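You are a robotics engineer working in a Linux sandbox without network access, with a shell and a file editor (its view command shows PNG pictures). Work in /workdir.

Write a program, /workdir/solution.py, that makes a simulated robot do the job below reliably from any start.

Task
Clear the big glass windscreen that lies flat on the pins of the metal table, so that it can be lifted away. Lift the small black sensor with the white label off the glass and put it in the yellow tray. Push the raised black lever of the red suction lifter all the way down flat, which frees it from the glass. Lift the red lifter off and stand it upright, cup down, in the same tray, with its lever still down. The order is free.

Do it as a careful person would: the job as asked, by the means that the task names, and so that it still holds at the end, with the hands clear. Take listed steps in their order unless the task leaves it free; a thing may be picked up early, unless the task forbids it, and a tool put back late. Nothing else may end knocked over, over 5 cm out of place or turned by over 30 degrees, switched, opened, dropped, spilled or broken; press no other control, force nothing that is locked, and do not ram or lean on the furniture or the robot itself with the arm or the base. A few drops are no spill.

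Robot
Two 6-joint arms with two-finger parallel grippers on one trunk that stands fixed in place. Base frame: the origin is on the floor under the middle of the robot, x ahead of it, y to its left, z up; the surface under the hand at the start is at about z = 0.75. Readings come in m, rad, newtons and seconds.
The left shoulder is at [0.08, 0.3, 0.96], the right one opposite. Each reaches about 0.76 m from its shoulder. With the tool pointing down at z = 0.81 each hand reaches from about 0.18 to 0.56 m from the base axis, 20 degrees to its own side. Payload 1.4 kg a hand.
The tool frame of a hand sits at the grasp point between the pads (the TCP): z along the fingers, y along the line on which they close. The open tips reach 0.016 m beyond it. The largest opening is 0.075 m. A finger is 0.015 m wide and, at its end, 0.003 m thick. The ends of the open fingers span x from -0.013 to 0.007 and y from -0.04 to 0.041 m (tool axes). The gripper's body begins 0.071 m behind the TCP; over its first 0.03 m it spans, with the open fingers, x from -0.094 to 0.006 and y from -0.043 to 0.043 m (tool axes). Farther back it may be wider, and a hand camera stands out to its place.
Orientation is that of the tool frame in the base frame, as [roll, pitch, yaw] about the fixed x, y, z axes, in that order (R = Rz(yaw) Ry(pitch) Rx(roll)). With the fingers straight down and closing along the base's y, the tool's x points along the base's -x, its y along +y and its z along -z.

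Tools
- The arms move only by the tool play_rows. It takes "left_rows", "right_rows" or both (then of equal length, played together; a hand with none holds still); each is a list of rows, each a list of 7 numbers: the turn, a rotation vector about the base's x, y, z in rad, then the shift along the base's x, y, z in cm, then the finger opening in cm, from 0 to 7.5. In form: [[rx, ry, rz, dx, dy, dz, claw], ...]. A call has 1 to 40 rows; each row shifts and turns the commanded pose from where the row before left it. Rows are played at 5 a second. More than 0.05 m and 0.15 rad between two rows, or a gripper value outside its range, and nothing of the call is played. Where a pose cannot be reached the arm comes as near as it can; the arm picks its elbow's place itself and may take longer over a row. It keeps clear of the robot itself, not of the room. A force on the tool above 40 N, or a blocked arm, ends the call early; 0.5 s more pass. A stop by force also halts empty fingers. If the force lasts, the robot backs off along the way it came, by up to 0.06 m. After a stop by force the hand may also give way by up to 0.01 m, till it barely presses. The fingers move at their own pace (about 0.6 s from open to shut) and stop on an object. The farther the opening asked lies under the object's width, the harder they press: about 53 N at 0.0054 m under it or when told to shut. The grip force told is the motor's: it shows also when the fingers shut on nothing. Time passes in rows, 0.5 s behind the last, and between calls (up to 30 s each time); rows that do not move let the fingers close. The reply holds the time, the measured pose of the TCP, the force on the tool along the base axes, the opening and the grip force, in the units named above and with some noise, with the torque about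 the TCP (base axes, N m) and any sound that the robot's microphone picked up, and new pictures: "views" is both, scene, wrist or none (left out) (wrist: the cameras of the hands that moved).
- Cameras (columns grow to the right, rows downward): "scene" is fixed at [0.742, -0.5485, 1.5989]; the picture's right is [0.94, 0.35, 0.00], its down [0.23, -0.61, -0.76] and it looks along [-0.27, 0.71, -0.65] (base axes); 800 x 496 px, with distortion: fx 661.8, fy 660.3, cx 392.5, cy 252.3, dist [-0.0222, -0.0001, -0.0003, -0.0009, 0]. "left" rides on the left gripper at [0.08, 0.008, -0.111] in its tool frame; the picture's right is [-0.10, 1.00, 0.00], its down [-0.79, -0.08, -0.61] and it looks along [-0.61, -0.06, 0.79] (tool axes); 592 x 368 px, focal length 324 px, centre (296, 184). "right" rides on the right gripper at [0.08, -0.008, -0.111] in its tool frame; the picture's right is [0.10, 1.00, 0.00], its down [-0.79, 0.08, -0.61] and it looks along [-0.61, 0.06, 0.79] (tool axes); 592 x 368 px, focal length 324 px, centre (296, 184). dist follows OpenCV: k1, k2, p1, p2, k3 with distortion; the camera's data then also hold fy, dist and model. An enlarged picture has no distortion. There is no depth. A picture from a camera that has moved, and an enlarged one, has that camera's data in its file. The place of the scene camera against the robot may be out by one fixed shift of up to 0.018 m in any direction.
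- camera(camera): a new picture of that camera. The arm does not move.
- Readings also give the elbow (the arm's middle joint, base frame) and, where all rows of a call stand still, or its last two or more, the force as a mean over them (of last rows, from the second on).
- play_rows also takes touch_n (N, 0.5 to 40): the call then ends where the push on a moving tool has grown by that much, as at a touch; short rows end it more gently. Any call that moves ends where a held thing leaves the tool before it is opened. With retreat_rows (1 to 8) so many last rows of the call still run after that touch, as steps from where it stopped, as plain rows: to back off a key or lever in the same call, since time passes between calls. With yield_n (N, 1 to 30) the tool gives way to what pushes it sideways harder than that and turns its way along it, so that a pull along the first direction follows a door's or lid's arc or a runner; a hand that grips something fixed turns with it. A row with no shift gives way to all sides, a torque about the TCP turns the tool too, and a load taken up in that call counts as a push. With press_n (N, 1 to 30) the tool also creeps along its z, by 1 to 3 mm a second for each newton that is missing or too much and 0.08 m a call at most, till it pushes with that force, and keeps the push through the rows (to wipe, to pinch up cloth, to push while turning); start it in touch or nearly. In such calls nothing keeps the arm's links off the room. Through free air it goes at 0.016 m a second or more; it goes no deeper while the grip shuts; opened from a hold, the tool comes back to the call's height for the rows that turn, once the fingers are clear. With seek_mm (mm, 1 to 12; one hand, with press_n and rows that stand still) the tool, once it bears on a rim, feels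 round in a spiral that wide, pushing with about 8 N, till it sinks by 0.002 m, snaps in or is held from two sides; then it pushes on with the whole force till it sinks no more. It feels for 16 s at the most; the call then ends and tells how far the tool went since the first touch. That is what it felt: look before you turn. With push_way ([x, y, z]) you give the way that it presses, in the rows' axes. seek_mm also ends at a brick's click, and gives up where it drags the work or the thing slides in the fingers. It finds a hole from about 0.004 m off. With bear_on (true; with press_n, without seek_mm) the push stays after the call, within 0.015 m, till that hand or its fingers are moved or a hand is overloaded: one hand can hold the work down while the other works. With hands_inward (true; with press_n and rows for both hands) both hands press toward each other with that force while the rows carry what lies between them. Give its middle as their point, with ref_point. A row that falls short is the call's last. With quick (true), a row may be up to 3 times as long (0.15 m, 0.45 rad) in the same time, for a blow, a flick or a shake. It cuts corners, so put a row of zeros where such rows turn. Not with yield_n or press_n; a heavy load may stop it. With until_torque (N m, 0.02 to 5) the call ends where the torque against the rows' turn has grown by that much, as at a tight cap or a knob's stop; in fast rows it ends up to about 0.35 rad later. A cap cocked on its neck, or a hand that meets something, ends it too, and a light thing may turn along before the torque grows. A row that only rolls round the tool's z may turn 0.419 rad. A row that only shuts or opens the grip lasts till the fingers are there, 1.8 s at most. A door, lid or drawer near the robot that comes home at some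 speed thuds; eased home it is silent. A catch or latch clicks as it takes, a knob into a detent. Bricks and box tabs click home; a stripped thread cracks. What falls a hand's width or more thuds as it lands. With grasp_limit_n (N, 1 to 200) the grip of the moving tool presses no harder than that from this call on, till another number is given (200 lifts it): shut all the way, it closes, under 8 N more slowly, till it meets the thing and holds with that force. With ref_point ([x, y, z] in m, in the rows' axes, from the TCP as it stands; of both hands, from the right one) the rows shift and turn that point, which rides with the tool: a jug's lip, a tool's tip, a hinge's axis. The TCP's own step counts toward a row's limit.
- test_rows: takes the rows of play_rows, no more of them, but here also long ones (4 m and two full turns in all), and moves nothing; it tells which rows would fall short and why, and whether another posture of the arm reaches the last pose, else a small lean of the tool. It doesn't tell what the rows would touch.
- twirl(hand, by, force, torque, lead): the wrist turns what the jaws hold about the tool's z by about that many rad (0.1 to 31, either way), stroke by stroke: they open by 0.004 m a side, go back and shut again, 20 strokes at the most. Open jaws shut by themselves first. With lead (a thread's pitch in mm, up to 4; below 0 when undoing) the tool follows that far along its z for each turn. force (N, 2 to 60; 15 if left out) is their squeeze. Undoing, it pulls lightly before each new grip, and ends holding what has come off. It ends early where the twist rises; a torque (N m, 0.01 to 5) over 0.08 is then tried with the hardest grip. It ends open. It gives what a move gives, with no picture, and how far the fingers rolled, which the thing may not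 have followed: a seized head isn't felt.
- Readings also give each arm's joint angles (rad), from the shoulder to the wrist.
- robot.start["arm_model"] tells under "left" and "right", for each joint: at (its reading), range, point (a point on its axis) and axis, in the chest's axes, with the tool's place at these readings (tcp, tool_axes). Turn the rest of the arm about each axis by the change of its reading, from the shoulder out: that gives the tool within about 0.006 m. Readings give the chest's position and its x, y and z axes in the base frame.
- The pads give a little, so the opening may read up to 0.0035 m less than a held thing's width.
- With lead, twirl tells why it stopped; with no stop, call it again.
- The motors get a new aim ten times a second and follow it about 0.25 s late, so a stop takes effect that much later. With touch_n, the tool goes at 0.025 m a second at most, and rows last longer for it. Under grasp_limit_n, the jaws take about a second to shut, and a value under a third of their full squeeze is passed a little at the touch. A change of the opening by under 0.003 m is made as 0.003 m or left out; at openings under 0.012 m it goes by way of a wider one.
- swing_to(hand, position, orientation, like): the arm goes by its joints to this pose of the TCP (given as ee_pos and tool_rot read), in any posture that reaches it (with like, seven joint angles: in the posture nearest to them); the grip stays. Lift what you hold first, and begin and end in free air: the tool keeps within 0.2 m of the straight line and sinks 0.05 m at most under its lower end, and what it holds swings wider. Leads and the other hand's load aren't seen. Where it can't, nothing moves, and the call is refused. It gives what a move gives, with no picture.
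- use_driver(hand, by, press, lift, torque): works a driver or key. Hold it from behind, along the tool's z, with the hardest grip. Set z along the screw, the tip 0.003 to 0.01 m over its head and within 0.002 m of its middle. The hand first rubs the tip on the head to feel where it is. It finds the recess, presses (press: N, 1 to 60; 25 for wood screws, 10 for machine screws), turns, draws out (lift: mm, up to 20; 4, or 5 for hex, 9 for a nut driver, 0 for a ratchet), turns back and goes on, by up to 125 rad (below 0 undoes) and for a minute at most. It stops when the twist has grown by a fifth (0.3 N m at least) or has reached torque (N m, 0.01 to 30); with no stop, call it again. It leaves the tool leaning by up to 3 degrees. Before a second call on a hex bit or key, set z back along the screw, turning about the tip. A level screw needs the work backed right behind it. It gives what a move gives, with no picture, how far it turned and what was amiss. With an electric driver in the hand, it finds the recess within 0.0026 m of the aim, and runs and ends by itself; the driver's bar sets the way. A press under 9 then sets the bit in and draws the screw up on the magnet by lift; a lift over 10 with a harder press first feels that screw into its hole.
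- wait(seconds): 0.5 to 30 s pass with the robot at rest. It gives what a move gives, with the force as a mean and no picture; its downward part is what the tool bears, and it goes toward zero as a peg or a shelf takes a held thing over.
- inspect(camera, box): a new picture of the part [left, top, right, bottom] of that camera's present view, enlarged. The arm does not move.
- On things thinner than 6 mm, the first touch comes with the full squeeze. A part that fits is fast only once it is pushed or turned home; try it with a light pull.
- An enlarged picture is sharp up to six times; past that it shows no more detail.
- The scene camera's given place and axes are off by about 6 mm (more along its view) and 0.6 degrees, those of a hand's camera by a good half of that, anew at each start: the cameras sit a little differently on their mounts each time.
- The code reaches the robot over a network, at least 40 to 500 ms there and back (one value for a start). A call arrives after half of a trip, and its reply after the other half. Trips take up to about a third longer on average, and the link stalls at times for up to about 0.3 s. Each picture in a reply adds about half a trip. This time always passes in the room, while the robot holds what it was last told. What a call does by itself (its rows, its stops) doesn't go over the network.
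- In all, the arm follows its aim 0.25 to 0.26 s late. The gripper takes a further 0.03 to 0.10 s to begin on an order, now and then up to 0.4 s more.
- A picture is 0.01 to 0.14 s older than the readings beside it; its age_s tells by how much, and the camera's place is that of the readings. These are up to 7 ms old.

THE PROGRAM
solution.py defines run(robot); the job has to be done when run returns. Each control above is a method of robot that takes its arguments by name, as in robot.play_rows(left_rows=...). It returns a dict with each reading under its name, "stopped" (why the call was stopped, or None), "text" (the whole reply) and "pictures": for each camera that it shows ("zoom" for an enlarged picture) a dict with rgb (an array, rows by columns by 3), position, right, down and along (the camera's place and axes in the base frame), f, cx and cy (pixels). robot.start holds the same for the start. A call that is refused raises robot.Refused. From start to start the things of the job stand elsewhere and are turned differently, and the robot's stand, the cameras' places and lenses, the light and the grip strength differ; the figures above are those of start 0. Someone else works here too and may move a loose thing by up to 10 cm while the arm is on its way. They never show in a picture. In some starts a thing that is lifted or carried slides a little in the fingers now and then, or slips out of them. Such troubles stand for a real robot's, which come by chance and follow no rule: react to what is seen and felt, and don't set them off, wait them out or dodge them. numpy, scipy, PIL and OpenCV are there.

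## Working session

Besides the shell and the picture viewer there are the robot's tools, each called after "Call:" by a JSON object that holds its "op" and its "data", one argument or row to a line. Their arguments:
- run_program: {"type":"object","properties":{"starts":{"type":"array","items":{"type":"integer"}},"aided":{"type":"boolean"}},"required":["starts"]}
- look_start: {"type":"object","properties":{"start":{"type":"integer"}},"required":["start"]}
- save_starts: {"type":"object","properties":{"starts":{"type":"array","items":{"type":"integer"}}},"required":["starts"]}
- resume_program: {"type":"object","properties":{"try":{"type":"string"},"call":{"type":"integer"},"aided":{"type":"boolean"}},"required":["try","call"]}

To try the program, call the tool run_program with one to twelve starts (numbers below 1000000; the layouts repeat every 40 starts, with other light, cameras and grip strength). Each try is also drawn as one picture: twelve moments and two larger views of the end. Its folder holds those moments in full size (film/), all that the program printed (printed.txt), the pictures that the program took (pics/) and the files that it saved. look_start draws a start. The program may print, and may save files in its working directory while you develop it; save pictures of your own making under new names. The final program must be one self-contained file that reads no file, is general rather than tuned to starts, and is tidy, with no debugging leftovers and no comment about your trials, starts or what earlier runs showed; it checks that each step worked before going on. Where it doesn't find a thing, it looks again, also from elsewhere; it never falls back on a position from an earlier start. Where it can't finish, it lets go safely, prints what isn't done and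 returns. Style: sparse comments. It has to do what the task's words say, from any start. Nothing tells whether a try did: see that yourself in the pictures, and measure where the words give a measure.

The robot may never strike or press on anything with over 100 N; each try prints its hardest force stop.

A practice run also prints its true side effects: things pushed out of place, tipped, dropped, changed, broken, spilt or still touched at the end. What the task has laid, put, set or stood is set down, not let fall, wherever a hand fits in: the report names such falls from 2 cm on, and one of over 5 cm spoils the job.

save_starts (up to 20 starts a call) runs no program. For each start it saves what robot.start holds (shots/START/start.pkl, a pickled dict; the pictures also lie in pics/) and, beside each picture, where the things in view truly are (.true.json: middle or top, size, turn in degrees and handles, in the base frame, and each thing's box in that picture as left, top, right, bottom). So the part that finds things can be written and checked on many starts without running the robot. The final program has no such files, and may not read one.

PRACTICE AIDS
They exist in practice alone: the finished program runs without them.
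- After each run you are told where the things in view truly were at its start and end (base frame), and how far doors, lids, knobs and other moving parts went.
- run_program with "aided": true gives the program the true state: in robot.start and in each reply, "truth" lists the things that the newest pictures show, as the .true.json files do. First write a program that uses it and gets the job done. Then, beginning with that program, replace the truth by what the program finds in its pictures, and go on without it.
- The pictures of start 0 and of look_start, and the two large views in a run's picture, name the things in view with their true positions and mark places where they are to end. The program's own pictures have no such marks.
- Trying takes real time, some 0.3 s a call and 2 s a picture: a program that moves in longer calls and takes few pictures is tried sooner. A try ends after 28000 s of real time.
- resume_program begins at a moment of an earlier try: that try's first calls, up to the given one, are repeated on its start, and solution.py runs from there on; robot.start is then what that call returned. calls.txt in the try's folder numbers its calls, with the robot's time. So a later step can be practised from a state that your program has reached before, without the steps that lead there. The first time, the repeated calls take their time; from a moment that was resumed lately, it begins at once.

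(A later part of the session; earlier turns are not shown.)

```bash
cd /workdir && cat dev/src/7_job.py
```

```text
# ---------------------------------------------------------------- the job

DRAG_PRESS, WRIST_GIVE, WRIST_YIELD = 4.0, 11 * DEG, 1.6 * DEG
REGRASP = 5
THINGS = dict(lifter=LIFTER, tray=TRAY, sensor=SENSOR)
REGIONS = dict(glass=[(0.68, 0.1), (0.68, -0.14), (0.52, -0.4), (0.4, -0.58)],
               table=[(0.38, 0.05), (0.36, -0.15), (0.36, 0.26), (0.22, -0.3)])


class Job:
    def __init__(self, robot):
        self.robot, self.belief = robot, Belief(robot.start)
        self.arms = [Arm(robot, side, self.belief) for side in SIDES]
        self.planner = Planner(self.belief, self.arms)
        self.seen = {side: set() for side in SIDES}
        self.setbacks, self.lost = Counter(), set()
        self.slip, self.fumbles, self.pulled = 1.0, 0, False

    # ------------------------------------------------------------ moving

    def margin(self, arm):
        return (0.06, 0.045, 0.035 if arm.load else 0.025)[min(2, len(self.seen[arm.side]))]

    def park(self, arm):
        if np.abs(arm.goal - PARKED[arm.side]).max() > 0.05:
            arm.trim *= 0
            arm.follow(self.planner.route(arm, PARKED[arm.side], self.margin(arm)))

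    def travel(self, arm, q):
        self.park(next(idle for idle in self.arms if idle is not arm))
        if not arm.held:
            arm.trim *= 0
        arm.follow(self.planner.route(arm, q, self.margin(arm)), pace=0.025 if arm.held else 0.035, rest=2)

    def approach(self, plan, thing):
        """Goes to the plan's first stage, has a last look, and returns the stages fitted to what it shows."""
        arm, stages = plan.arm, plan.stages
        relative = inverse(self.belief.pose(thing.name)) @ stages @ inverse(arm.hold)
        if not arm.held and arm.claw != plan.claw:
            arm.grip(plan.claw)
        self.travel(arm, arm.reach(stages[0]))
        bound_for_table = arm.held and not self.belief.over_tray(stages[1] @ inverse(arm.hold))
        confirmed = self.glance(arm, thing) or self.survey(thing) or bound_for_table
        if not confirmed:
            try:
                self.look(arm, thing, arm.goal)
            except NoView:
                if not arm.held:
                    raise
        stages = self.belief.pose(thing.name) @ relative @ arm.hold
        if np.abs(untwist(inverse(stages[1]) @ plan.stages[1]) / ([7 * DEG] * 3 + [0.015] * 3)).max() > 1:
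            raise Setback(f'the {thing.name} has moved, or what the hand holds')
        if not confirmed:
            self.travel(arm, arm.reach(stages[0]))
        arm.slide(stages[0])
        arm.settle()
        return stages

    # ------------------------------------------------------------ looking

    def survey(self, *things):
        view = self.belief.scene_view(self.robot.camera(camera='scene')['pictures']['scene'])
        held = [arm.held for arm in self.arms]
        seen = {thing.name for thing in things if thing.name not in held and self.belief.sight(thing, view)}
        self.lost -= seen
        return len(seen) == len(things)

    def glance(self, arm, thing):
        """Sights the thing with the hand's camera, and whatever else is in plain view."""
        belief, picture = self.belief, self.robot.camera(camera=arm.side)['pictures'][arm.side]
        if arm.held == 'lifter':
            arm.hold = belief.hold(picture, arm.side, arm.hold)
        view = belief.hand_view(arm.side, picture, arm.q, arm.load, arm.unhidden())
        seen = {thing.name} if belief.sight(thing, view) else set()
        for other in THINGS.values():
            if other is not thing and other.name in belief.anchor and other.name != arm.held:
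                plain = self.planner.showing(arm, arm.q[None], apply(belief.pose(other.name), other.marks))[0] > 0.7
                if plain and belief.sight(other, view, roam=False):
                    seen.add(other.name)
        self.seen[arm.side] |= seen
        self.lost -= seen
        if thing is LIFTER and 'lifter' in seen:
            self.planner.lever = lever_angle(view, inverse(view.pose(belief.x)) @ belief.pose('lifter'))
        return thing.name in seen

    def look(self, arm, thing, near):
        """Takes the hand's camera to a good view of the thing, near the joint angles of the work."""
        tried = []
        for _ in range(3):
            marks = apply(self.belief.pose(thing.name), thing.marks)
            self.travel(arm, self.planner.viewpoint(arm, marks, thing.name, near, self.margin(arm), tried))
            if self.glance(arm, thing):
                return
            tried.append(position(arm.tool() @ self.belief.camera(arm.side)))
            if self.survey(thing) and arm.held:
                return
        self.find(thing)
        raise Setback(f'the {thing.name} was not where it was expected')

    def find(self, thing):
        """Searches the glass and the table, first with the fixed camera and then with the hands' cameras."""
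        busy = [arm for arm in self.arms if arm.held]
        if not busy:
            for arm in self.arms:
                self.park(arm)
        if self.survey(thing):
            return
        for support in ('table',) if thing is TRAY else ('glass', 'table') if thing.name in self.belief.anchor else ('glass',):
            for x, y in REGIONS[support]:
                marks = ring(0.17 if thing is TRAY else 0.12, LIFTER_SEAT if support == 'glass' else TABLE_TOP, 10) + [x, y, 0]
                arm = busy[0] if busy else self.nearest(shift(x, y))
                try:
                    self.travel(arm, self.planner.viewpoint(arm, marks, thing.name, self.facing(arm, shift(x, y)), 0.06))
                except Setback:
                    continue
                if self.glance(arm, thing):
                    self.seen[arm.side].discard(thing.name)
                    return
        self.setbacks[thing.name] += 3
        raise Setback(f'the {thing.name} is nowhere to be seen')

    def nearest(self, T):
        return min(self.arms, key=lambda arm: np.linalg.norm(position(T) - position(arm.base)))

    def facing(self, arm, T):
        return np.array([bearing(arm.base, T), 0.3, 1.3, 0.9, 0, 0])

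    def acquaint(self, arm):
        """Views of the large things tell how the arm truly stands."""
        for thing in (LIFTER, TRAY):
            if thing.name not in self.seen[arm.side]:
                self.look(arm, thing, self.facing(arm, self.belief.pose(thing.name)))

    def prepare(self, make_plan, thing):
        """Plans, looks at the thing closely with the chosen arm, and plans again."""
        plan = make_plan(self.arms)
        arm = plan.arm or self.nearest(self.belief.pose(thing.name))
        self.acquaint(arm)
        self.look(arm, thing, arm.solve(plan.stages[0]) if plan.arm and slack(arm.solve(plan.stages[0])) > 0
                  else self.facing(arm, self.belief.pose(thing.name)))
        plan = make_plan([arm])
        if not plan.arm:
            raise Setback(f'the {arm.side} arm cannot get at the {thing.name}')
        return plan

    # ------------------------------------------------------------ the tray

    def pull_tray(self):
        """Draws a tray that lies far under the robot's shelf out by a little, once."""
        plan = self.prepare(lambda arms: cheapest(map(self.planner.tray_pull, arms)), TRAY)
        arm, (_, inside, drawn, *away) = plan.arm, self.approach(plan, TRAY)
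        self.pulled = True
        arm.slide(inside, pace=0.008)
        arm.settle()
        arm.slide(drawn, pace=0.005)
        arm.slide(*away)
        way = position(drawn) - position(inside)
        self.belief.put('tray', shift(*way * TRAY_PULL / np.linalg.norm(way)) @ self.belief.pose('tray'))
        self.look(arm, TRAY, arm.goal)

    # ------------------------------------------------------------ the sensor

    def cup_costs(self):
        if self.belief.support('lifter') == 'tray':
            return np.zeros(1)
        grasps = [grasp for arm in self.arms for grasp in self.planner.bar_grasps(arm, ignore=['lever', 'sensor'])]
        costs = np.array([min((grasp.cost + self.planner.lifter_spots(grasp.arm, grasp.hold, corner).cost
                               for grasp in grasps), default=np.inf) for corner in CUP_CORNERS])
        return np.minimum(costs, 20) - min(costs.min(), 20)

    def sensor_plan(self, arms):
        """A grasp if there is a fair one, else a drag that leads to one."""
        S, cup_costs, best = self.belief.pose('sensor'), self.cup_costs(), Plan()
        on_glass = self.belief.support('sensor') == 'glass'
        for arm in arms:
            plans = self.planner.sensor_grasps(arm, S)
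            if on_glass and cheapest(plans).cost > 3:
                drag = self.planner.sensor_drag(arm, S)
                plans.append(drag._replace(cost=drag.cost + 1))
            for plan in sorted(plans, key=lambda plan: plan.cost):
                if plan.cost + 1 < best.cost:
                    hold = placed(pointing(0, 45 * DEG), (0, 0, 0.013), PINCH) if plan.hold is None else plan.hold
                    onward = self.planner.sensor_spots(arm, hold, cup_costs).cost
                    best = cheapest([best, plan._replace(cost=plan.cost + (min(onward, REGRASP) if on_glass else onward))])
        return best

    def fetch_sensor(self):
        plan = self.prepare(self.sensor_plan, SENSOR)
        arm = plan.arm
        stages = self.approach(plan, SENSOR)
        if plan.hold is None:
            self.drag_sensor(arm, stages)
            return
        arm.slide(stages[1], pace=0.008)
        arm.settle(0.006, 2)
        if arm.miss()[Z] > 0.01:
            arm.slide(stages[0])
            raise Setback('a finger met something on its way round the sensor')
        arm.settle()
        arm.grip(0)
        if abs(arm.width - 2 * SENSOR_HALF @ np.abs(plan.hold[:2, Y])) > 0.005:
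            arm.grip(OPEN)
            arm.slide(stages[0])
            raise Setback('the grasp missed the sensor')
        arm.held, arm.hold = 'sensor', plan.hold
        arm.slide(stages[2])

    def drag_sensor(self, arm, stages):
        """Goes only so far that the finger, slipping as it did last time, stays on the sensor's top."""
        S, path = self.belief.pose('sensor'), np.vstack([line(*stages[1:3]), line(*stages[2:])[1:]])
        tips = position(path @ shift(*TIP))
        way = (tips[-1] - tips[0]) * [1, 1, 0] / np.linalg.norm((tips[-1] - tips[0])[:2])
        room = (position(S) - tips[0]) @ way + SENSOR_HALF[X] - 0.006
        last = np.flatnonzero((tips - tips[0]) @ way < max(room / self.slip, 0.012))[-1]
        stroke = (tips[last] - tips[0]) @ way
        press = np.clip((WRIST_GIVE + self.belief.wrist_error(arm.side)) / WRIST_YIELD, 2, DRAG_PRESS)
        arm.slide(path[0], pace=0.005)
        arm.slide(path[0], force=(0, 0, -press))
        arm.slide(*path[1:last + 1], pace=0.006, force=press * (0.7 * way - [0, 0, 1]))
        arm.slide(path[last])
        arm.slide(path[last] @ inverse(stages[1]) @ stages[0])
        self.belief.put('sensor', self.belief.resting(SENSOR, 'glass', *(position(S) + stroke * way)[:2], heading(S)))
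        self.look(arm, SENSOR, arm.goal)
        followed = (position(self.belief.pose('sensor')) - position(S)) @ way / stroke
        self.slip = np.clip(1.2 - followed, 0.2, 1)
        if followed < 0.2:
            raise Setback('the sensor did not follow the finger')

    def place_sensor(self, arm):
        """After a fumble the hold is in doubt: the sensor goes down where there is room, to be taken anew."""
        plan = self.planner.tray_middle(arm) if self.fumbles else self.planner.sensor_spots(arm, arm.hold, self.cup_costs())
        if self.fumbles or not plan.arm or plan.cost > REGRASP + 3 and self.belief.support('sensor') == 'glass':
            plan = cheapest([plan, self.planner.table_spots(arm)])
        self.set_down(plan)

    def sensor_in_way(self):
        """Whether the sensor lies so that the lifter can't be stood beside it."""
        return not self.belief.stowed('lifter') and self.planner.cup_places()[1].max() < 0.006

    # ------------------------------------------------------------ the lifter

    def push_lever(self):
        plan = self.prepare(lambda arms: cheapest(map(self.planner.lever_push, arms)), LIFTER)
        if self.planner.lever < LEVER_RAISED / 4:
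            return
        arm = plan.arm
        stages = self.approach(plan, LIFTER)
        for stage, angle in zip(stages[1:], LEVER_ARC):
            arm.slide(stage, pace=0.005, force=(self.belief.pose('lifter') @ turn(Y, angle))[:3, Z] * -3)
        arm.slide(stages[-1])
        self.planner.lever = 0

    def lifter_plan(self, arms):
        grasps = [grasp for arm in arms for grasp in self.planner.bar_grasps(arm)]
        return cheapest(grasp._replace(cost=grasp.cost + self.planner.lifter_spots(grasp.arm, grasp.hold).cost) for grasp in grasps)

    def fetch_lifter(self):
        plan = self.prepare(self.lifter_plan, LIFTER)
        if self.planner.lever > LEVER_RAISED / 4:
            raise Setback('the lever is not down')
        arm = plan.arm
        before, around, lifted = self.approach(plan, LIFTER)
        arm.slide(around, pace=0.008)
        arm.settle()
        arm.grip(0)
        if abs(arm.width - 2 * BAR_RADIUS) > 0.004:
            arm.grip(plan.claw)
            arm.slide(before)
            raise Setback("the grasp missed the lifter's bar")
        arm.held, arm.hold = 'lifter', inverse(self.belief.pose('lifter')) @ arm.tool()
        for share, T in zip((0.5, 1, 1), line(around, lifted, 4)[1:]):
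            arm.load = share * LIFTER_WEIGHT
            arm.slide(T, pace=0.006)
        arm.settle(0.005, 2)

    def place_lifter(self, arm):
        plan = self.planner.lifter_spots(arm, arm.hold)
        self.set_down(plan if plan.arm and self.fumbles < 3 else self.planner.table_spots(arm))

    def set_down(self, plan):
        if not plan.arm:
            raise Setback('there is no way to set it down')
        arm, thing = plan.arm, THINGS[plan.arm.held]
        over, low, down, back = self.approach(plan, TRAY)
        arm.slide(low, pace=0.008)
        arm.settle(0.012, 1)
        if arm.miss()[Z] < 0.012:
            arm.settle()
            if thing is SENSOR:
                arm.slide(raised(down, 0.008), pace=0.005)
            arm.slide(raised(down, -0.003), pace=0.005)
        if position(arm.tool())[Z] - position(down)[Z] > (0.02 if thing is SENSOR else 0.014):
            self.fumbles += 1
            arm.slide(low, over)
            raise Setback(f'the {thing.name} met something on its way down')
        self.release(arm, plan.claw)
        arm.slide(back, pace=0.008)
        self.look(arm, thing, arm.goal)

    def release(self, arm, claw):
        thing = THINGS[arm.held]
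        for share in (0.5, 0) if arm.load else ():
            arm.load, arm.trim = share * arm.load, share * arm.trim
            arm.follow([arm.goal])
        T = arm.tool() @ inverse(arm.hold)
        arm.grip(claw)
        arm.forget_cargo()
        self.fumbles = 0
        self.belief.put(thing.name, self.belief.resting(thing, 'table', *position(T)[:2], heading(T)))

    # ------------------------------------------------------------ the whole

    def begin(self):
        view = self.belief.scene_view(self.robot.start['pictures']['scene'])
        if self.belief.sight(LIFTER, view):
            self.belief.sight(TRAY, view)
            self.belief.sight(SENSOR, view)
        for arm in self.arms:
            arm.follow([arm.solve(raised(arm.tool(), 0.06)), arm.goal - [0, 0.55, 0, 0, 0, 0], PARKED[arm.side]])
            arm.anchor(arm.aim)

    def undone(self):
        """What is left to do, by the thing that it concerns."""
        chores, held = {}, [arm.held for arm in self.arms]
        for name in ('sensor', 'lifter'):
            if name in held or name in self.lost or not self.belief.stowed(name):
                chores[name] = f'the {name} does not stand in the tray'
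        if 'sensor' not in chores and self.sensor_in_way():
            chores['sensor'] = 'the sensor leaves no room for the lifter'
        if self.planner.lever > LEVER_RAISED / 4:
            chores['lifter'] = chores.get('lifter', 'the lifter is in the tray') + ' and its lever is not down'
        return chores

    def step(self, name):
        for thing in (LIFTER, TRAY, THINGS[name]):
            if thing.name not in self.belief.anchor or thing.name in self.lost:
                self.find(thing)
        arm = next((arm for arm in self.arms if arm.held), None)
        if arm:
            (self.place_sensor if arm.held == 'sensor' else self.place_lifter)(arm)
        elif not self.pulled and not self.setbacks[name] // 3 and self.planner.tray_overhung():
            self.pull_tray()
        elif name == 'sensor' and (self.belief.stowed('lifter') or self.sensor_plan(self.arms).cost < 12):
            self.fetch_sensor()
        elif self.planner.lever > LEVER_RAISED / 4:
            self.push_lever()
        else:
            self.fetch_lifter()

    def check_cargo(self):
        for arm in self.arms:
            if arm.emptied():
                T = arm.tool() @ inverse(arm.hold)
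                support = 'glass' if np.isfinite(self.belief.ground('glass', *position(T)[:2])) else 'table'
                self.belief.put(arm.held, self.belief.resting(THINGS[arm.held], support, *position(T)[:2], heading(T)))
                self.lost.add(arm.held)
                arm.forget_cargo()

    def finish(self):
        """Sets down what is still held and takes the hands away."""
        for arm in self.arms:
            with suppress(Setback):
                if arm.held:
                    self.set_down(self.planner.table_spots(arm))
            with suppress(Setback):
                self.park(arm)

    def run(self):
        with suppress(Setback):
            self.begin()
        for _ in range(40):
            chores = [name for name in self.undone() if self.setbacks[name] + self.setbacks['tray'] < 10]
            if not chores:
                self.finish()
                self.survey(TRAY, SENSOR, LIFTER)
                chores = [name for name in self.undone() if self.setbacks[name] + self.setbacks['tray'] < 10]
            if not chores:
                break
            name = next((arm.held for arm in self.arms if arm.held), min(chores, key=lambda name: self.setbacks[name] // 5))
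            try:
                self.step(name)
            except (Setback, self.robot.Refused) as setback:
                print(f'Setback: {setback}.')
                self.setbacks[name] += 1
                self.check_cargo()
        self.finish()
        print('Not done: ' + '; '.join(self.undone().values()) if self.undone() else 'Done.')


def run(robot):
    Job(robot).run()
```

```bash
cd /workdir && cat dev/src/3_belief.py dev/src/4_room.py
```

```text
# ---------------------------------------------------------------- what is known of the robot and the things

SIDES = ('left', 'right')
HAND_WEIGHT, HAND_MIDDLE = 11.0, (-0.044, 0, -0.105)
FLEX = np.array([0, 0, 0, 0.014, 0.024, 0])
UNSEEN = np.array([0.5 * DEG, 0.5 * DEG, 0.4, 0.06, 0.06, 0.001])
ASKEW, ADRIFT = 7 * DEG, np.array([0.3, 0.3, 0.4, 0.06, 0.06, 0.03])


def merit(fit):
    return fit.quality * fit.extent


class Belief:
    """A Kalman filter over the errors of the arms and cameras and the poses of the things."""

    def __init__(self, start):
        arm = np.r_[np.array([1, 1.2, 1.6, 4.5, 2.2, 2.6]) * DEG, [0.03] * 3, [0.45 * DEG] * 3, [0.0035] * 3]
        spreads = dict(left=arm, right=arm, scene=np.r_[[0.6 * DEG] * 3, [0.014] * 3],
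                       station=UNSEEN, lifter=UNSEEN, sensor=UNSEEN, tray=UNSEEN)
        ends = np.cumsum([len(s) for s in spreads.values()])
        self.part = {name: slice(end - len(s), end) for (name, s), end in zip(spreads.items(), ends)}
        self.x = np.zeros(ends[-1])
        self.P = np.diag(np.concatenate(list(spreads.values())) ** 2)
        self.anchor, self.base, self.mount, self.last_view = {}, {}, {}, {}
        for side in SIDES:
            q = self.last_view[side] = joint_angles(start, side)
            self.base[side] = arm_base(start, side)
            read = forward(self.base[side], q)[-1]
            self.mount[side] = inverse(read) @ given_pose(start['pictures'][side])
            self.absorb(lambda x: (position(self.frames(side, q, x=x)[-1]) - position(read)) / 0.005)
            self.absorb_fingertips(side, start)

    def droop(self, side, q, load):
        frames = forward(self.base[side], q)
        return FLEX * (HAND_WEIGHT * leverage(frames, HAND_MIDDLE) + load * leverage(frames, (0, 0, 0)))

    def frames(self, side, q, load=0.0, x=None):
        """Where the links truly are at the readings q."""
        error = (self.x if x is None else x)[..., self.part[side]]
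        base = shift(*np.moveaxis(error[..., 6:9], -1, 0)) @ self.base[side]
        return forward(base, q + error[..., :6] + self.droop(side, q, load))

    def readings(self, side, T, load=0.0):
        """The joint readings at which the tool truly has the pose T."""
        error = self.x[self.part[side]]
        q = backward(shift(*error[6:9]) @ self.base[side], T) - error[:6]
        return q - self.droop(side, q, load)

    def wrist_error(self, side):
        return self.x[self.part[side]][3]

    def camera(self, side, x=None):
        """A hand's camera in its tool frame."""
        return self.mount[side] @ twist((self.x if x is None else x)[..., self.part[side]][..., 9:])

    def scene_view(self, picture):
        return View(picture, lambda x: given_pose(picture) @ twist(x[..., self.part['scene']]))

    def hand_view(self, side, picture, q, load, free):
        joints = np.arange(6) + self.part[side].start
        self.P[joints, joints] += (0.12 * DEG) ** 2 * min(1, np.abs(q - self.last_view[side]).max())
        self.last_view[side] = q
        return View(picture, lambda x: self.frames(side, q, load, x)[-1] @ self.camera(side, x), free)

    def pose(self, name, x=None):
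        return self.anchor[name] @ twist((self.x if x is None else x)[..., self.part[name]])

    def put(self, name, T, spread=UNSEEN):
        part = self.part[name]
        self.anchor[name], self.x[part] = T, 0
        self.P[part, :] = self.P[:, part] = 0
        self.P[part, part] = np.diag(spread ** 2)

    def copy(self, name, to):
        new, old = self.part[to], self.part[name]
        self.anchor[to], self.x[new] = self.anchor[name], self.x[old]
        self.P[new, :] = self.P[old, :]
        self.P[:, new] = self.P[:, old]

    def linear(self, function, x):
        values = function(np.vstack([x, x + 1e-5 * np.eye(len(x))]))
        return values[0], (values[1:] - values[0]).T / 1e-5

    def absorb(self, residual, gate=np.inf):
        """Takes in a measurement whose residuals have unit variance, unless it is too surprising."""
        x = self.x
        for _ in range(3):
            value, H = self.linear(residual, x)
            value = value + H @ (self.x - x)
            weight = inverse(H @ self.P @ H.T + np.eye(len(value)))
            x = self.x - self.P @ H.T @ weight @ value
        if value @ weight @ value > gate:
            return False
        self.x, self.P = x, self.P - self.P @ H.T @ weight @ H @ self.P
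        return True

    def absorb_fingertips(self, side, reply):
        view, half = View(reply['pictures'][side], None), reply[side + '_gripper_width'] / 2 + 0.0015
        tips, seen = np.array([[0.0055, -half, 0.0155], [0.0055, half, 0.0155]]), fingertips(view.rgb, side)
        self.absorb(lambda x: (view.pixels(apply(inverse(self.camera(side, x)), tips)) - seen).reshape(len(x), 4), 25)

    # ------------------------------------------------------------ supports

    def station(self):
        """The frame of the fixture: under the lifter's first place, x leading across the glass."""
        T = self.pose('station')
        return shift(*position(T)[:2]) @ turn(Z, heading(T))

    def ground(self, support, x, y):
        if 'station' not in self.anchor:
            return np.where(np.hypot(x, y) > 0.35, LIFTER_SEAT, np.nan)
        across, along, _ = np.moveaxis(apply(inverse(self.station()), np.stack([x, y, 0 * x], -1)), -1, 0)
        if support == 'glass':
            return np.where((across > GLASS_EDGE - 0.02) & (across < 0.3) & (np.abs(along + 0.1) < 0.45),
                            glass_height(along), np.nan)
        return np.where((across > TABLE_EDGE - 0.04) & (across < 0) & (np.abs(along) < 0.5), TABLE_TOP, np.nan)

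    def over_tray(self, T):
        return 'tray' in self.anchor and (np.abs(position(inverse(self.pose('tray')) @ T)[:2]) < TRAY_HALF - 0.02).all()

    def support(self, name):
        if name not in self.anchor:
            return None
        T = self.pose(name)
        return 'glass' if T[Z, 3] > 0.88 else 'tray' if name != 'tray' and self.over_tray(T) else 'table'

    def stowed(self, name):
        return self.support(name) == 'tray' and tilt(self.pose(name)) < ASKEW

    def resting(self, thing, support, x, y, yaw):
        if support != 'glass':
            return shift(x, y, TABLE_TOP + TRAY_FLOOR * (thing is not TRAY and self.over_tray(shift(x, y)))) @ turn(Z, yaw)
        station = self.station() if 'station' in self.anchor else shift(x, y) @ turn(Z, yaw)
        across, along, _ = position(inverse(station) @ shift(x, y))
        slope = (glass_height(along + 0.001) - glass_height(along)) / 0.001
        return station @ shift(across, along, glass_height(along)) @ turn(X, slope) @ turn(Z, yaw - heading(station))

    # ------------------------------------------------------------ sightings

    def fit(self, thing, view, T):
        """Fits the thing in the view, starting from its resting pose T."""
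        seen = inverse(view.pose(self.x)) @ T
        _, H = self.linear(lambda x: untwist(inverse(seen) @ inverse(view.pose(x)) @ T), self.x)
        weights = inverse(np.linalg.cholesky(H @ self.P @ H.T + np.diag((UNSEEN * [2, 2, 1, 1, 1, 3]) ** 2)))
        return thing.fit(view, seen, lambda P: weights @ untwist(inverse(seen) @ P)) if seen[Z, 3] > 0.03 else Fit()

    def candidates(self, thing, view):
        """Resting poses, anywhere, at which the view may show the thing."""
        for support in ('table',) if thing is TRAY else ('glass', 'table') if thing.name in self.anchor else ('glass',):
            for x, y, yaw in search(thing, view, view.pose(self.x), lambda x, y: self.ground(support, x, y)):
                if thing.two_way:
                    expected = heading(self.pose(thing.name)) if thing.name in self.anchor else np.arctan2(y, x)
                    yaw += np.pi * np.round((expected - yaw) / np.pi)
                yield from (self.resting(thing, support, x, y, yaw) @ other for other in thing.lookalikes)

    def sight(self, thing, view, roam=True):
        """Takes in where the view shows the thing: at its last place or, with roam, anywhere. Returns whether it does."""
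        fit = self.fit(thing, view, self.pose(thing.name)) if thing.name in self.anchor else Fit()
        if roam and merit(fit) < 0.8:
            best = max((self.fit(thing, view, T) for T in self.candidates(thing, view)), key=merit, default=fit)
            fit = best if merit(best) > max(0.7, merit(fit) + 0.1) else fit
        if fit.quality < 0.55 or fit.extent < 0.2:
            return False
        Q, U = np.linalg.qr(fit.jacobian)
        floor = np.diag(np.r_[[0.3 * DEG] * 3, [0.0005 + 0.002 * fit.pose[Z, 3]] * 3] ** 2)
        eye = position(inverse(fit.pose))
        floor[3:, 3:] += np.outer(eye, eye) * (thing.grazing_error * (eye[:2] @ eye[:2]) / eye[Z] ** 2) ** 2
        whiten = inverse(np.linalg.cholesky(np.eye(6) + U @ floor @ U.T))

        def residual(x):
            return (untwist(inverse(view.pose(x) @ fit.pose) @ self.pose(thing.name, x)) @ U.T + Q.T @ fit.left) @ whiten.T

        if thing.name in self.anchor and self.absorb(residual, gate=30):
            return True
        if not roam or merit(fit) < 0.7:
            return False
        T = view.pose(self.x) @ fit.pose
        rest = self.resting(thing, 'glass' if T[Z, 3] > 0.88 else 'table', *position(T)[:2], heading(T))
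        contents = {name: inverse(self.pose('tray')) @ self.pose(name) for name in BODIES
                    if thing is TRAY and self.support(name) == 'tray'}
        self.put(thing.name, *((rest, UNSEEN) if tilt(inverse(rest) @ T) < ASKEW else (T, ADRIFT)))
        self.absorb(residual)
        for name, relative in contents.items():
            self.put(name, self.pose('tray') @ relative)
        if 'station' not in self.anchor and thing is LIFTER:
            self.copy('lifter', 'station')
        return True

    def hold(self, picture, side, hold):
        """The hold on the lifter, as the hand's camera shows it."""
        view, spread, fits = View(picture, None), np.r_[np.array([3, 8, 3]) * DEG, 0.008, 0.012, 0.008], []
        for slid in (0, -0.015, 0.015, -0.03, 0.03):
            expected = inverse(shift(y=slid) @ hold @ self.camera(side))
            fits.append(LIFTER.fit(view, expected, lambda P: untwist(inverse(expected) @ P) / spread))
            if merit(fits[-1]) > 0.9:
                break
        best = max(fits, key=merit)
        return inverse(self.camera(side) @ best.pose) if merit(best) > 0.5 else hold


# ---------------------------------------------------------------- clearance

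def strand(points, radius, spacing=0.012):
    """Spheres (x, y, z, radius) along a polyline."""
    points = np.array(points, float)
    runs = [np.linspace(a, b, 2 + int(np.linalg.norm(b - a) / spacing))[1:] for a, b in zip(points, points[1:])]
    points = np.vstack([points[:1]] + runs)
    return np.c_[points, np.full(len(points), radius)]


def finger(sign, opening):
    y = opening / 2
    edges = [[(0.0055, y, 0.0155), (0.0055, y, -0.071)],
             [(0.0055, y + 0.003, 0.0155), (0.0055, y + 0.009, -0.02), (0.0055, y + 0.021, -0.06)],
             [(-0.004, y + 0.002, 0.0155), (-0.014, y + 0.005, 0), (-0.04, y + 0.013, -0.03), (-0.09, y + 0.02, -0.06)]]
    return np.vstack([strand(edge, 0, 0.016) for edge in edges]) * [1, sign, 1, 1]


def hand_spheres(opening, camera):
    housing = position(camera @ shift(z=-0.013))
    palm = [(0, -0.036, -0.08), (0, 0.036, -0.08), (-0.088, 0.036, -0.08), (-0.088, -0.036, -0.08), (0, -0.036, -0.08)]
    return np.vstack([finger(-1, opening), finger(1, opening), strand(palm, 0.008, 0.025),
                      strand([(-0.044, 0, -0.125), (-0.044, 0, -0.175)], 0.038, 0.03),
                      strand([(-0.02, 0, -0.125), housing], 0.006, 0.02), [[*housing, 0.016]]])


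SHELF_EDGE = 0.156
LINK_SPHERES = {1: strand([(0, 0, 0), (0, 0, UPPER_ARM)], 0.045, 0.06),
                2: strand([(-0.03, 0, 0), (-0.05, 0, 0.06), (0, 0, FOREARM)], 0.04, 0.05),
                3: np.array([[-0.03, 0, 0.04, 0.04]]),
                4: np.array([[-0.05, 0, 0, 0.04]])}
LIFTER_SPHERES = np.c_[np.vstack([ring(CUP_RADIUS, 0, 28), ring(0.03, 0, 6),
                                  [(-LEVER_LENGTH, y, PIVOT_HEIGHT - 0.003) for y in (-0.013, 0.013)]]), np.zeros(36)]
SENSOR_SPHERES = np.vstack([strand([(*(SENSOR_HALF - 0.004) * (x, y), z)
                                    for x, y in ((-1, -1), (1, -1), (1, 1), (-1, 1), (-1, -1))], 0, 0.015)
                            for z in (0, SENSOR_HEIGHT)])


def spheres_at(T, spheres):
    points = apply(T, spheres[:, :3])
    return np.concatenate([points, np.broadcast_to(spheres[:, 3:], points.shape[:-1] + (1,))], -1)


def block(frame, x, y, z, rounding=0.0):
    """An upright block between the given bounds in a frame."""
    bounds = np.array([x, y, z], float)
    return inverse(frame @ shift(*bounds.mean(1))), (bounds[:, 1] - bounds[:, 0]) / 2, rounding


def post(frame, x, y, radius, z):
    return block(frame, (x - radius, x + radius), (y - radius, y + radius), z, radius)


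def distances(blocks, points):
    """From each point to the nearest block; negative inside."""
    nearest = np.full(points.shape[:-1], np.inf)
    for T, half, rounding in blocks:
        x, y, z = np.moveaxis(np.abs(points @ T[:3, :3].T + T[:3, 3]) - half + [rounding, rounding, 0], -1, 0)
        flat = np.hypot(np.maximum(x, 0), np.maximum(y, 0)) + np.minimum(np.maximum(x, y), 0) - rounding
        nearest = np.minimum(nearest, np.hypot(np.maximum(flat, 0), np.maximum(z, 0)) + np.minimum(np.maximum(flat, z), 0))
    return nearest


def gap(blocks, spheres):
    return (distances(blocks, spheres[..., :3]) - spheres[..., 3]).min(-1)


def fixture_blocks(station):
    blocks = [block(station, (TABLE_EDGE, 1), (-1.5, 0.6), (0.6, TABLE_TOP)),
              block(station, (-0.04, 1), (-1.5, 0.3), (TABLE_TOP, 0.92)),
              block(station, (-0.149, -0.103), (-0.75, -0.215), (TABLE_TOP, 0.808)),
              block(station, (-0.16, -0.09), (0.16, 0.21), (TABLE_TOP, 1.005)),
              *(post(station, -0.126, y, 0.031, (0.8, 1.0)) for y in (-0.291, -0.661))]
    bounds = (0.32, 0.08, -0.1, -0.24, -0.4, -1.2)
    for high, low in zip(bounds, bounds[1:]):
        rise = glass_height(high) - glass_height(low)
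        pane = station @ shift(0, low, glass_height(low) + 0.0005) @ turn(X, rise / (high - low))
        blocks.append(block(pane, (GLASS_EDGE, 1), (0, high - low), (-0.015, 0)))
    return blocks


def trunk_blocks():
    return [block(np.eye(4), (-0.1, SHELF_EDGE), (-0.43, 0.43), (0.8, 0.85)), post(np.eye(4), -0.03, 0, 0.04, (0.85, 2))]


def arm_blocks(frames):
    return [post(frames[1], 0, 0, 0.05, (-0.12, UPPER_ARM + 0.04)), post(frames[2], -0.02, 0, 0.07, (0, FOREARM + 0.06)),
            block(frames[-1], (-0.13, 0.1), (-0.06, 0.06), (-0.25, 0.016))]


def tray_blocks(T):
    (x, y), z = TRAY_HALF, (-0.02, TRAY_HEIGHT)
    return [block(T @ turn(Z, a), *sides, z) for a in (0, np.pi)
            for sides in (((x - TRAY_WALL, x), (-y, y)), ((-x, x), (y - TRAY_WALL, y)))]


def sensor_blocks(T):
    return [block(T, SENSOR_HALF[0] * np.array([-1, 1]), SENSOR_HALF[1] * np.array([-1, 1]), (-0.02, SENSOR_HEIGHT), 0.004)]


def lifter_blocks(T):
    return [post(T, 0, 0, CUP_RADIUS, (-0.02, 0.016)), post(T, 0, 0, 0.035, (0, 0.024)),
            post(T @ shift(z=BAR_HEIGHT) @ turn(X, np.pi / 2), 0, 0, BAR_RADIUS, (-BAR_HALF, BAR_HALF)),
            *(post(T, 0, y, 0.009, (0, BAR_HEIGHT)) for y in (-0.0488, 0.0488))]


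def lever_blocks(T, angle):
    return [block(T @ shift(z=PIVOT_HEIGHT) @ turn(Y, angle), (-LEVER_LENGTH, 0), (-0.013, 0.013), (-0.03, 0.003))]
```

```bash
cd /workdir && cat dev/src/2_vision.py
```

```text
# ---------------------------------------------------------------- the things' shapes (origin: middle of the foot)

TABLE_TOP, TRAY_FLOOR = 0.75, 0.004
TRAY_HALF, TRAY_HEIGHT, TRAY_WALL = np.array([0.1, 0.08]), 0.035, 0.004
SENSOR_HALF, SENSOR_HEIGHT, LABEL_Y, DOT_Y = np.array([0.023, 0.028]), 0.022, 0.0105, -0.013
CUP_RADIUS, BAR_HEIGHT, BAR_RADIUS, BAR_HALF = 0.059, 0.0858, 0.0107, 0.0565
PIVOT_HEIGHT, LEVER_LENGTH, LEVER_RAISED = 0.0354, 0.072, 52 * DEG
LIFTER_SEAT, GLASS_SLOPE, GLASS_CURVE, GLASS_EDGE, TABLE_EDGE = 0.9568, 0.1, 0.13, -0.09, -0.435


def ring(radius, z, n=32):
    a = np.arange(n) * 2 * np.pi / n
    return np.c_[radius * np.cos(a), radius * np.sin(a), np.full(n, z)]


def corners(middle, half):
    return np.transpose(grid(*[(-1, 1)] * 3)) * half + middle


LIFTER_RED = [np.vstack([ring(0.058, 0.0035), ring(0.0546, 0.013), ring(0.0346, 0.0198), ring(0.012, 0.026)]),
              np.vstack([ring(BAR_RADIUS, y, 20) for y in (-BAR_HALF, BAR_HALF)])[:, [0, 2, 1]] + [0, 0, BAR_HEIGHT],
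              *(corners([0, y, 0.05], [0.0079, 0.0055, 0.036]) for y in (-0.0488, 0.0488))]
LEVER = corners([-LEVER_LENGTH / 2, 0, 0], [LEVER_LENGTH / 2, 0.013, 0.003])
BODIES = dict(lifter=[*LIFTER_RED, np.vstack([ring(CUP_RADIUS + 0.002, z) for z in (0, 0.005)]),
                      LEVER * [1.15, 1.2, 2.5] + [0.007, 0, PIVOT_HEIGHT]],
              sensor=[corners([0, 0, SENSOR_HEIGHT / 2], [*SENSOR_HALF, SENSOR_HEIGHT / 2])])
TRAY_YELLOW = [np.vstack([ring(0.009, 0, 16) + c
                          for c in corners([0, 0, TRAY_HEIGHT / 2], [*TRAY_HALF - 0.009, TRAY_HEIGHT / 2])])]


def glass_height(y):
    """Along the glass, from where the lifter first stood."""
    y = np.maximum(y, -GLASS_SLOPE / GLASS_CURVE / 2)
    return LIFTER_SEAT - GLASS_SLOPE * y - GLASS_CURVE * y ** 2


def sensor_face(x, y):
    """Brightness of the sensor's top: a white label with two words of print, a blue dot, black round them."""
    def patch(middle, half):
        return np.clip(0.5 + np.minimum(half[X] - np.abs(x - middle), half[Y] - np.abs(y - LABEL_Y)) / 0.001, 0, 1)

    dot = np.clip(0.5 + (0.007 - np.hypot(x, y - DOT_Y)) / 0.001, 0, 1)
    words = patch(-0.0075, (0.007, 0.0038)) + patch(0.0087, (0.0057, 0.0038))
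    return patch(0, (0.0174, 0.0112)) - 0.4 * words + 0.32 * dot


# ---------------------------------------------------------------- pictures

CLIPPED = 243

# quality: how well a pose explains the picture; extent: whether enough of the thing shows to rule out other poses
Fit = namedtuple('Fit', 'quality extent pose left jacobian', defaults=[-1, 1, None, None, None])


def blur(image, sigma):
    return cv2.GaussianBlur(image.astype(np.float32), (0, 0), sigma)


def given_pose(picture):
    T = shift(*picture['position'])
    T[:3, :3] = Rotation.from_matrix(np.array([picture['right'], picture['down'], picture['along']]).T).as_matrix()
    return T


class View:
    """A picture, and its camera's pose as a function of the filter's state. Points are in camera axes."""

    def __init__(self, picture, pose, free=True):
        self.rgb, self.pose, self.f = np.asarray(picture['rgb']), pose, float(picture['f'])
        self.free = np.broadcast_to(free, self.rgb.shape[:2])
        self.K = np.array([[self.f, 0, picture['cx'] - 0.5], [0, picture.get('fy', self.f), picture['cy'] - 0.5], [0, 0, 1]])
        self.dist = np.array(picture.get('dist', np.zeros(5)), float)

    def flat(self, points):
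        return self.f * points[..., :2] / np.maximum(points[..., 2:], 0.01)

    def unbent(self, pixels):
        return self.f * cv2.undistortPoints(pixels.reshape(-1, 1, 2).astype(float), self.K, self.dist).reshape(-1, 2)

    def pixels(self, points):
        x, y = np.moveaxis(np.clip(self.flat(points) / self.f, -1.5, 1.5), -1, 0)
        k1, k2, p1, p2, k3 = self.dist
        r = x * x + y * y
        gain = 1 + r * (k1 + r * (k2 + r * k3)) + 2 * (p1 * y + p2 * x)
        return np.stack([x * gain + p2 * r, y * gain + p1 * r], -1) * np.diag(self.K)[:2] + self.K[:2, 2]

    def sample(self, image, points):
        return cv2.remap(image, self.pixels(points).astype(np.float32), None, cv2.INTER_LINEAR)

    def cover(self, parts, T):
        image = np.zeros(self.rgb.shape[:2], np.uint8)
        for part in parts:
            cv2.fillConvexPoly(image, cv2.convexHull(self.pixels(apply(T, part)).round().astype(np.int32)), 1)
        return image > 0


def edge_points(mask):
    fine = cv2.resize(blur(mask, 0.7), None, fx=3, fy=3) > 0.5
    contours = [c[:, 0] for c in cv2.findContours(fine.astype(np.uint8), cv2.RETR_LIST, cv2.CHAIN_APPROX_NONE)[0]]
    points = np.vstack([c for c in contours if len(c) > 60] + [np.zeros((0, 2))]) / 3 - 1 / 3
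    return points[((points > 1) & (points < np.array(mask.shape[::-1]) - 2)).all(1)]


def outside(view, parts, T, points):
    """How far picture points lie outside the outline of convex parts."""
    distances = []
    for part in parts:
        flat = view.flat(apply(T, part))
        hull = flat[cv2.convexHull(flat.astype(np.float32), returnPoints=False).ravel()]
        normals = (np.roll(hull, -1, 0) - hull)[:, ::-1] * [1, -1]
        normals /= np.linalg.norm(normals, axis=1, keepdims=True) + 1e-12
        distances.append((points @ normals.T - (hull * normals).sum(1)).max(1))
    return np.min(distances, 0)


def fit_pose(residual, T, prior, scales):
    """Refines the pose T in camera axes. Returns it with the residuals and their Jacobian there."""
    for scale in scales:
        result = least_squares(lambda v: np.r_[residual(T @ twist(v), scale), prior(T @ twist(v))], np.zeros(6),
                               x_scale=[0.03] * 3 + [0.002] * 3, max_nfev=15, xtol=1e-4, ftol=1e-4,
                               jac=lambda v: slopes(lambda P: np.r_[residual(P, scale), prior(P)], T, v))
        T = T @ twist(result.x)
    return T, residual(T, scales[-1]), slopes(lambda P: residual(P, scales[-1]), T, np.zeros(6))


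def slopes(function, T, v):
    steps = np.diag([2e-3] * 3 + [1e-4] * 3)
    here = function(T @ twist(v))
    return np.stack([(function(P) - here) / step for P, step in zip(T @ twist(v + steps), np.diag(steps))], 1)


class Coloured:
    """A thing known by the outline of its coloured parts."""
    cell, yaws, two_way, lookalikes, grazing_error = 0.004, np.arange(0, 180, 10) * DEG, True, [np.eye(4)], 0

    def evidence(self, view):
        may_hide = (view.rgb.max(2) < 70) | LIFTER.mask(view)
        return np.where(self.mask(view), 1, np.where(may_hide, 0, -0.6)).astype(np.float32)

    def match(self, plans, x, y):
        return sum(cv2.filter2D(plan, -1, kernel.astype(np.float32) / np.abs(kernel).sum())
                   for plan, kernel in zip(plans, self.kernels(x, y))) / len(plans)

    def fit(self, view, T, prior):
        near = view.cover(self.parts, T)
        _, labels = cv2.connectedComponents(self.mask(view, near).astype(np.uint8))
        mask = self.whole(np.isin(labels, labels[near & (labels > 0)]))
        points = edge_points(mask)
        columns, rows = points.round().astype(int).T
        points = points[blur(view.free, 2)[rows, columns] > 0.95]
        length = len(points) / 3
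        if length < 40:
            return Fit()
        points = view.unbent(points[::1 + len(points) // 300])
        grain = max(1.0, 0.0006 * view.f / T[2, 3])

        def residual(P, scale):
            d = outside(view, self.parts, P, points) / (scale * grain)
            return np.sign(d) * np.sqrt(np.log1p(d * d)) * np.sqrt(40 / len(d))

        T, left, jacobian = fit_pose(residual, T, prior, (25, 8, 3, 1))
        d = outside(view, self.parts, T, points) / grain
        covered = view.cover(self.parts, T) & view.free
        filled = mask[covered].sum() / max(1, (covered & (self.evidence(view) != 0)).sum())
        outline = np.mean(np.abs(d) < 1.5) * length / (self.girth * view.f / T[2, 3])
        quality = min(filled / 0.7, 1) * (1 - 2 * np.mean(d > 3)) * min(1, 2 * np.mean(np.abs(d) < 1.5))
        return Fit(quality, min(outline / 0.6, 1), T, left, jacobian)


class Lifter(Coloured):
    name, parts, girth, layers, radius = 'lifter', LIFTER_RED, 0.55, (0.012, BAR_HEIGHT), 0.085
    marks = np.vstack([ring(0.055, 0.01, 10), [(0, y, BAR_HEIGHT) for y in (-BAR_HALF, -0.02, 0.02, BAR_HALF)]])

    def mask(self, view, near=None):
        r, g, b = np.moveaxis(blur(view.rgb, 0.7), -1, 0)
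        excess = r - np.maximum(g, b)
        core = (excess > 0.42 * r) & (r > 50) | (r > CLIPPED) & (excess > np.maximum(45, 0.7 * (g - b)))
        if near is None or not (core & near).any():
            return core
        if np.median(r[core & near]) > CLIPPED:
            return (r > 200) & (r - b > 0.3 * np.median((r - b)[core & near])) & (g - b < 90)
        return (excess > 0.5 * np.median(excess[core & near])) & (excess > 0.3 * r)

    def whole(self, mask):
        return mask

    def kernels(self, x, y):
        r, along = np.hypot(x, y), np.abs(y) < BAR_HALF
        return [(r < 0.055) - 1.0 * ((r > 0.066) & (r < 0.084)),
                along * ((np.abs(x) < 0.01) - 0.4 * ((np.abs(x) > 0.016) & (np.abs(x) < 0.032)))]


class Tray(Coloured):
    name, parts, girth, layers, radius = 'tray', TRAY_YELLOW, 0.65, (0.008, TRAY_HEIGHT), 0.16
    lookalikes = [np.eye(4), turn(Z, np.pi / 2)]
    marks = np.array([(x, y, TRAY_HEIGHT) for x in (-0.1, -0.03, 0.03, 0.1) for y in (-0.08, 0, 0.08) if y or abs(x) == 0.1])

    def mask(self, view, near=None):
        r, g, b = np.moveaxis(blur(view.rgb, 0.7), -1, 0)
        core = (b < 0.5 * g) & (g > 0.55 * r) & (g < 0.98 * r) & (r > 40) | (np.minimum(r, g) > CLIPPED) & (b < 0.7 * g)
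        if near is None or not (core & near).any():
            return core
        if np.median(r[core & near]) > CLIPPED:
            return (r > 200) & (g > 0.7 * r) & (g - b > 0.35 * np.median((g - b)[core & near]))
        return core & (b < min(0.5, np.median((b / np.maximum(g, 1))[core & near]) + 0.25) * g)

    def whole(self, mask):
        return binary_fill_holes(mask)

    def kernels(self, x, y):
        beyond = np.maximum(np.abs(x) - TRAY_HALF[0], np.abs(y) - TRAY_HALF[1])
        return [(beyond < 0) - 0.3 * ((beyond > 0.02) & (beyond < 0.04))] * 2


class Sensor:
    """Known by the pattern on its top."""
    name, layers, radius = 'sensor', (SENSOR_HEIGHT,), 0.036
    cell, yaws, two_way, grazing_error = 0.002, np.arange(0, 360, 12) * DEG, False, 0.006
    marks, lookalikes = ring(0.027, SENSOR_HEIGHT, 8), [np.eye(4), shift(y=2 * LABEL_Y) @ turn(Z, np.pi)]

    def evidence(self, view):
        return blur(view.rgb[..., 2], 0.6)

    def match(self, plans, x, y):
        face = blur(sensor_face(x, y), 0.7)
        top = ((np.abs(x) < SENSOR_HALF[0]) & (np.abs(y) < SENSOR_HALF[1])).astype(np.float32)
        top /= top.sum()
        face = top * (face - (top * face).sum()) / np.sqrt((top * face ** 2).sum() - (top * face).sum() ** 2)
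        spread = cv2.filter2D(plans[0] ** 2, -1, top) - cv2.filter2D(plans[0], -1, top) ** 2
        return cv2.filter2D(plans[0], -1, face) / np.sqrt(np.maximum(spread, 0) + 50)

    def fit(self, view, T, prior):
        x, y = np.meshgrid(np.arange(-27, 28) * 0.001, np.arange(-32, 33) * 0.001)
        points, pixel = np.dstack([x, y, np.full_like(x, SENSOR_HEIGHT)]), 1000 * T[2, 3] / view.f
        face, top = blur(sensor_face(x, y), 0.7 * pixel), (np.abs(x) < 0.0205) & (np.abs(y) < 0.0255)
        image, free = blur(view.rgb.mean(2), max(0.5, 0.4 / pixel)), blur(view.free, 2)
        weight = 10 / np.sqrt(top.sum()) * min(3, 2 / pixel)

        def detail(values, sigma):
            """Without the slow changes that glare makes, and scaled to unit variance."""
            fine, coarse = (blur(values * shown, s) / (blur(shown, s) + 1e-6) for s in (sigma, sigma + 6))
            values = (fine - coarse)[shown].astype(float)
            return (values - values.mean()) / (values.std() + 1e-3)

        def residual(P, sigma):
            return weight * (detail(view.sample(image, apply(P, points)), sigma) - expected)

        for sigma in (3, 1.2):
            shown = top & (view.sample(free, apply(T, points)) > 0.95)
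            if shown.sum() < 0.5 * top.sum():
                return Fit()
            expected = detail(face, sigma)
            T, left, jacobian = fit_pose(residual, T, prior, [sigma])
        likeness = 1 - np.mean((left / weight) ** 2) / 2
        rgb, from_dot = view.sample(view.rgb, apply(T, points)).astype(float), np.hypot(x, y - DOT_Y)
        blueness = rgb @ [-0.5, -0.5, 1] / (np.percentile(rgb[..., 2], 90) + 1)
        dot = blueness[from_dot < 0.005].mean() - blueness[(from_dot > 0.009) & (from_dot < 0.011)].mean()
        return Fit(min((likeness - 0.75) / 0.22, dot / 0.08), min(1, 1.2 * shown.sum() / top.sum()), T, left, jacobian)


LIFTER, TRAY, SENSOR = Lifter(), Tray(), Sensor()


def search(thing, view, camera, ground, count=3):
    """The likeliest places (x, y, yaw) of a thing; ground(x, y) is its support's height, or nan where it can't be."""
    x, y = np.meshgrid(np.arange(0.05, 1.05, thing.cell), np.arange(-0.9, 0.7, thing.cell))
    z = ground(x, y)
    rows, columns = np.isfinite(z).any(1), np.isfinite(z).any(0)
    x, y, z = (a[rows][:, columns] for a in (x, y, z))
    evidence, possible = thing.evidence(view), np.isfinite(z)
    z = np.where(possible, z, np.nanmean(z))
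    layers = [apply(inverse(camera), np.dstack([x, y, z + height])) for height in thing.layers]
    plans = [view.sample(evidence, layer) for layer in layers]
    shown = blur(view.sample(view.free.astype(np.float32), layers[0]), thing.radius / thing.cell / 3)
    n = int(thing.radius / thing.cell)
    u, v = np.meshgrid(*[np.arange(-n, n + 1) * thing.cell] * 2)
    scores = np.array([thing.match(plans, u * np.cos(a) + v * np.sin(a), v * np.cos(a) - u * np.sin(a))
                       for a in thing.yaws])
    best, places = np.where(possible, scores.max(0) * np.sqrt(shown), -1), []
    while len(places) < count and best.max() > (0.8 * places[0][0] if places else 0.1):
        i = np.unravel_index(best.argmax(), best.shape)
        places.append((best[i], x[i], y[i], thing.yaws[scores[:, i[0], i[1]].argmax()]))
        best[np.hypot(x - x[i], y - y[i]) < thing.radius / 2] = -1
    return [place[1:] for place in places]


def lever_angle(view, T):
    """The angle at which the lever best explains the dark patch on the red lifter at T."""
    red = view.cover(LIFTER_RED, T)
    darkness = np.where(LIFTER.mask(view, red), -1, 1) * (red & view.free)
    angles = np.linspace(0, LEVER_RAISED, 9)
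    return angles[np.argmax([darkness[view.cover([LEVER], T @ shift(z=PIVOT_HEIGHT) @ turn(Y, a))].sum() for a in angles])]


def fingertips(rgb, side):
    """The pixels of the two open fingertips, from the best match of their outline."""
    outline = np.array([[-33, 38], [-17, 18], [-3.2, 0.6], [0, 0], [2.8, 0.8], [6.6, 18], [4.5, 48]])
    light = np.log(blur(rgb.mean(2), 0.8) + 12)
    gx, gy = cv2.Sobel(light, -1, 1, 0) / 8, cv2.Sobel(light, -1, 0, 1) / 8
    roll, tips = turn(Z, -0.1 if side == 'left' else 0.1)[:2, :2], []
    for mirror, column in ((1, 175), (-1, 347)):
        points, score = (outline * [mirror, 1]) @ roll.T, 0
            length = np.linalg.norm(b - a)
            across = np.tanh(mirror * (gx * (b - a)[1] - gy * (b - a)[0]) / length / 0.1).astype(np.float32)
            for u, v in np.linspace(a, b, 20):
                score = score + np.clip(length, 7, 20) * cv2.getRectSubPix(across, (70, 70), (column + 34.5 + u, 149.5 + v))
        score = cv2.resize(score, None, fx=5, fy=5, interpolation=cv2.INTER_CUBIC)
        v, u = np.unravel_index(score.argmax(), score.shape)
        tips.append([column + (u - 2) / 5, 115 + (v - 2) / 5])
    return np.array(tips)
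```

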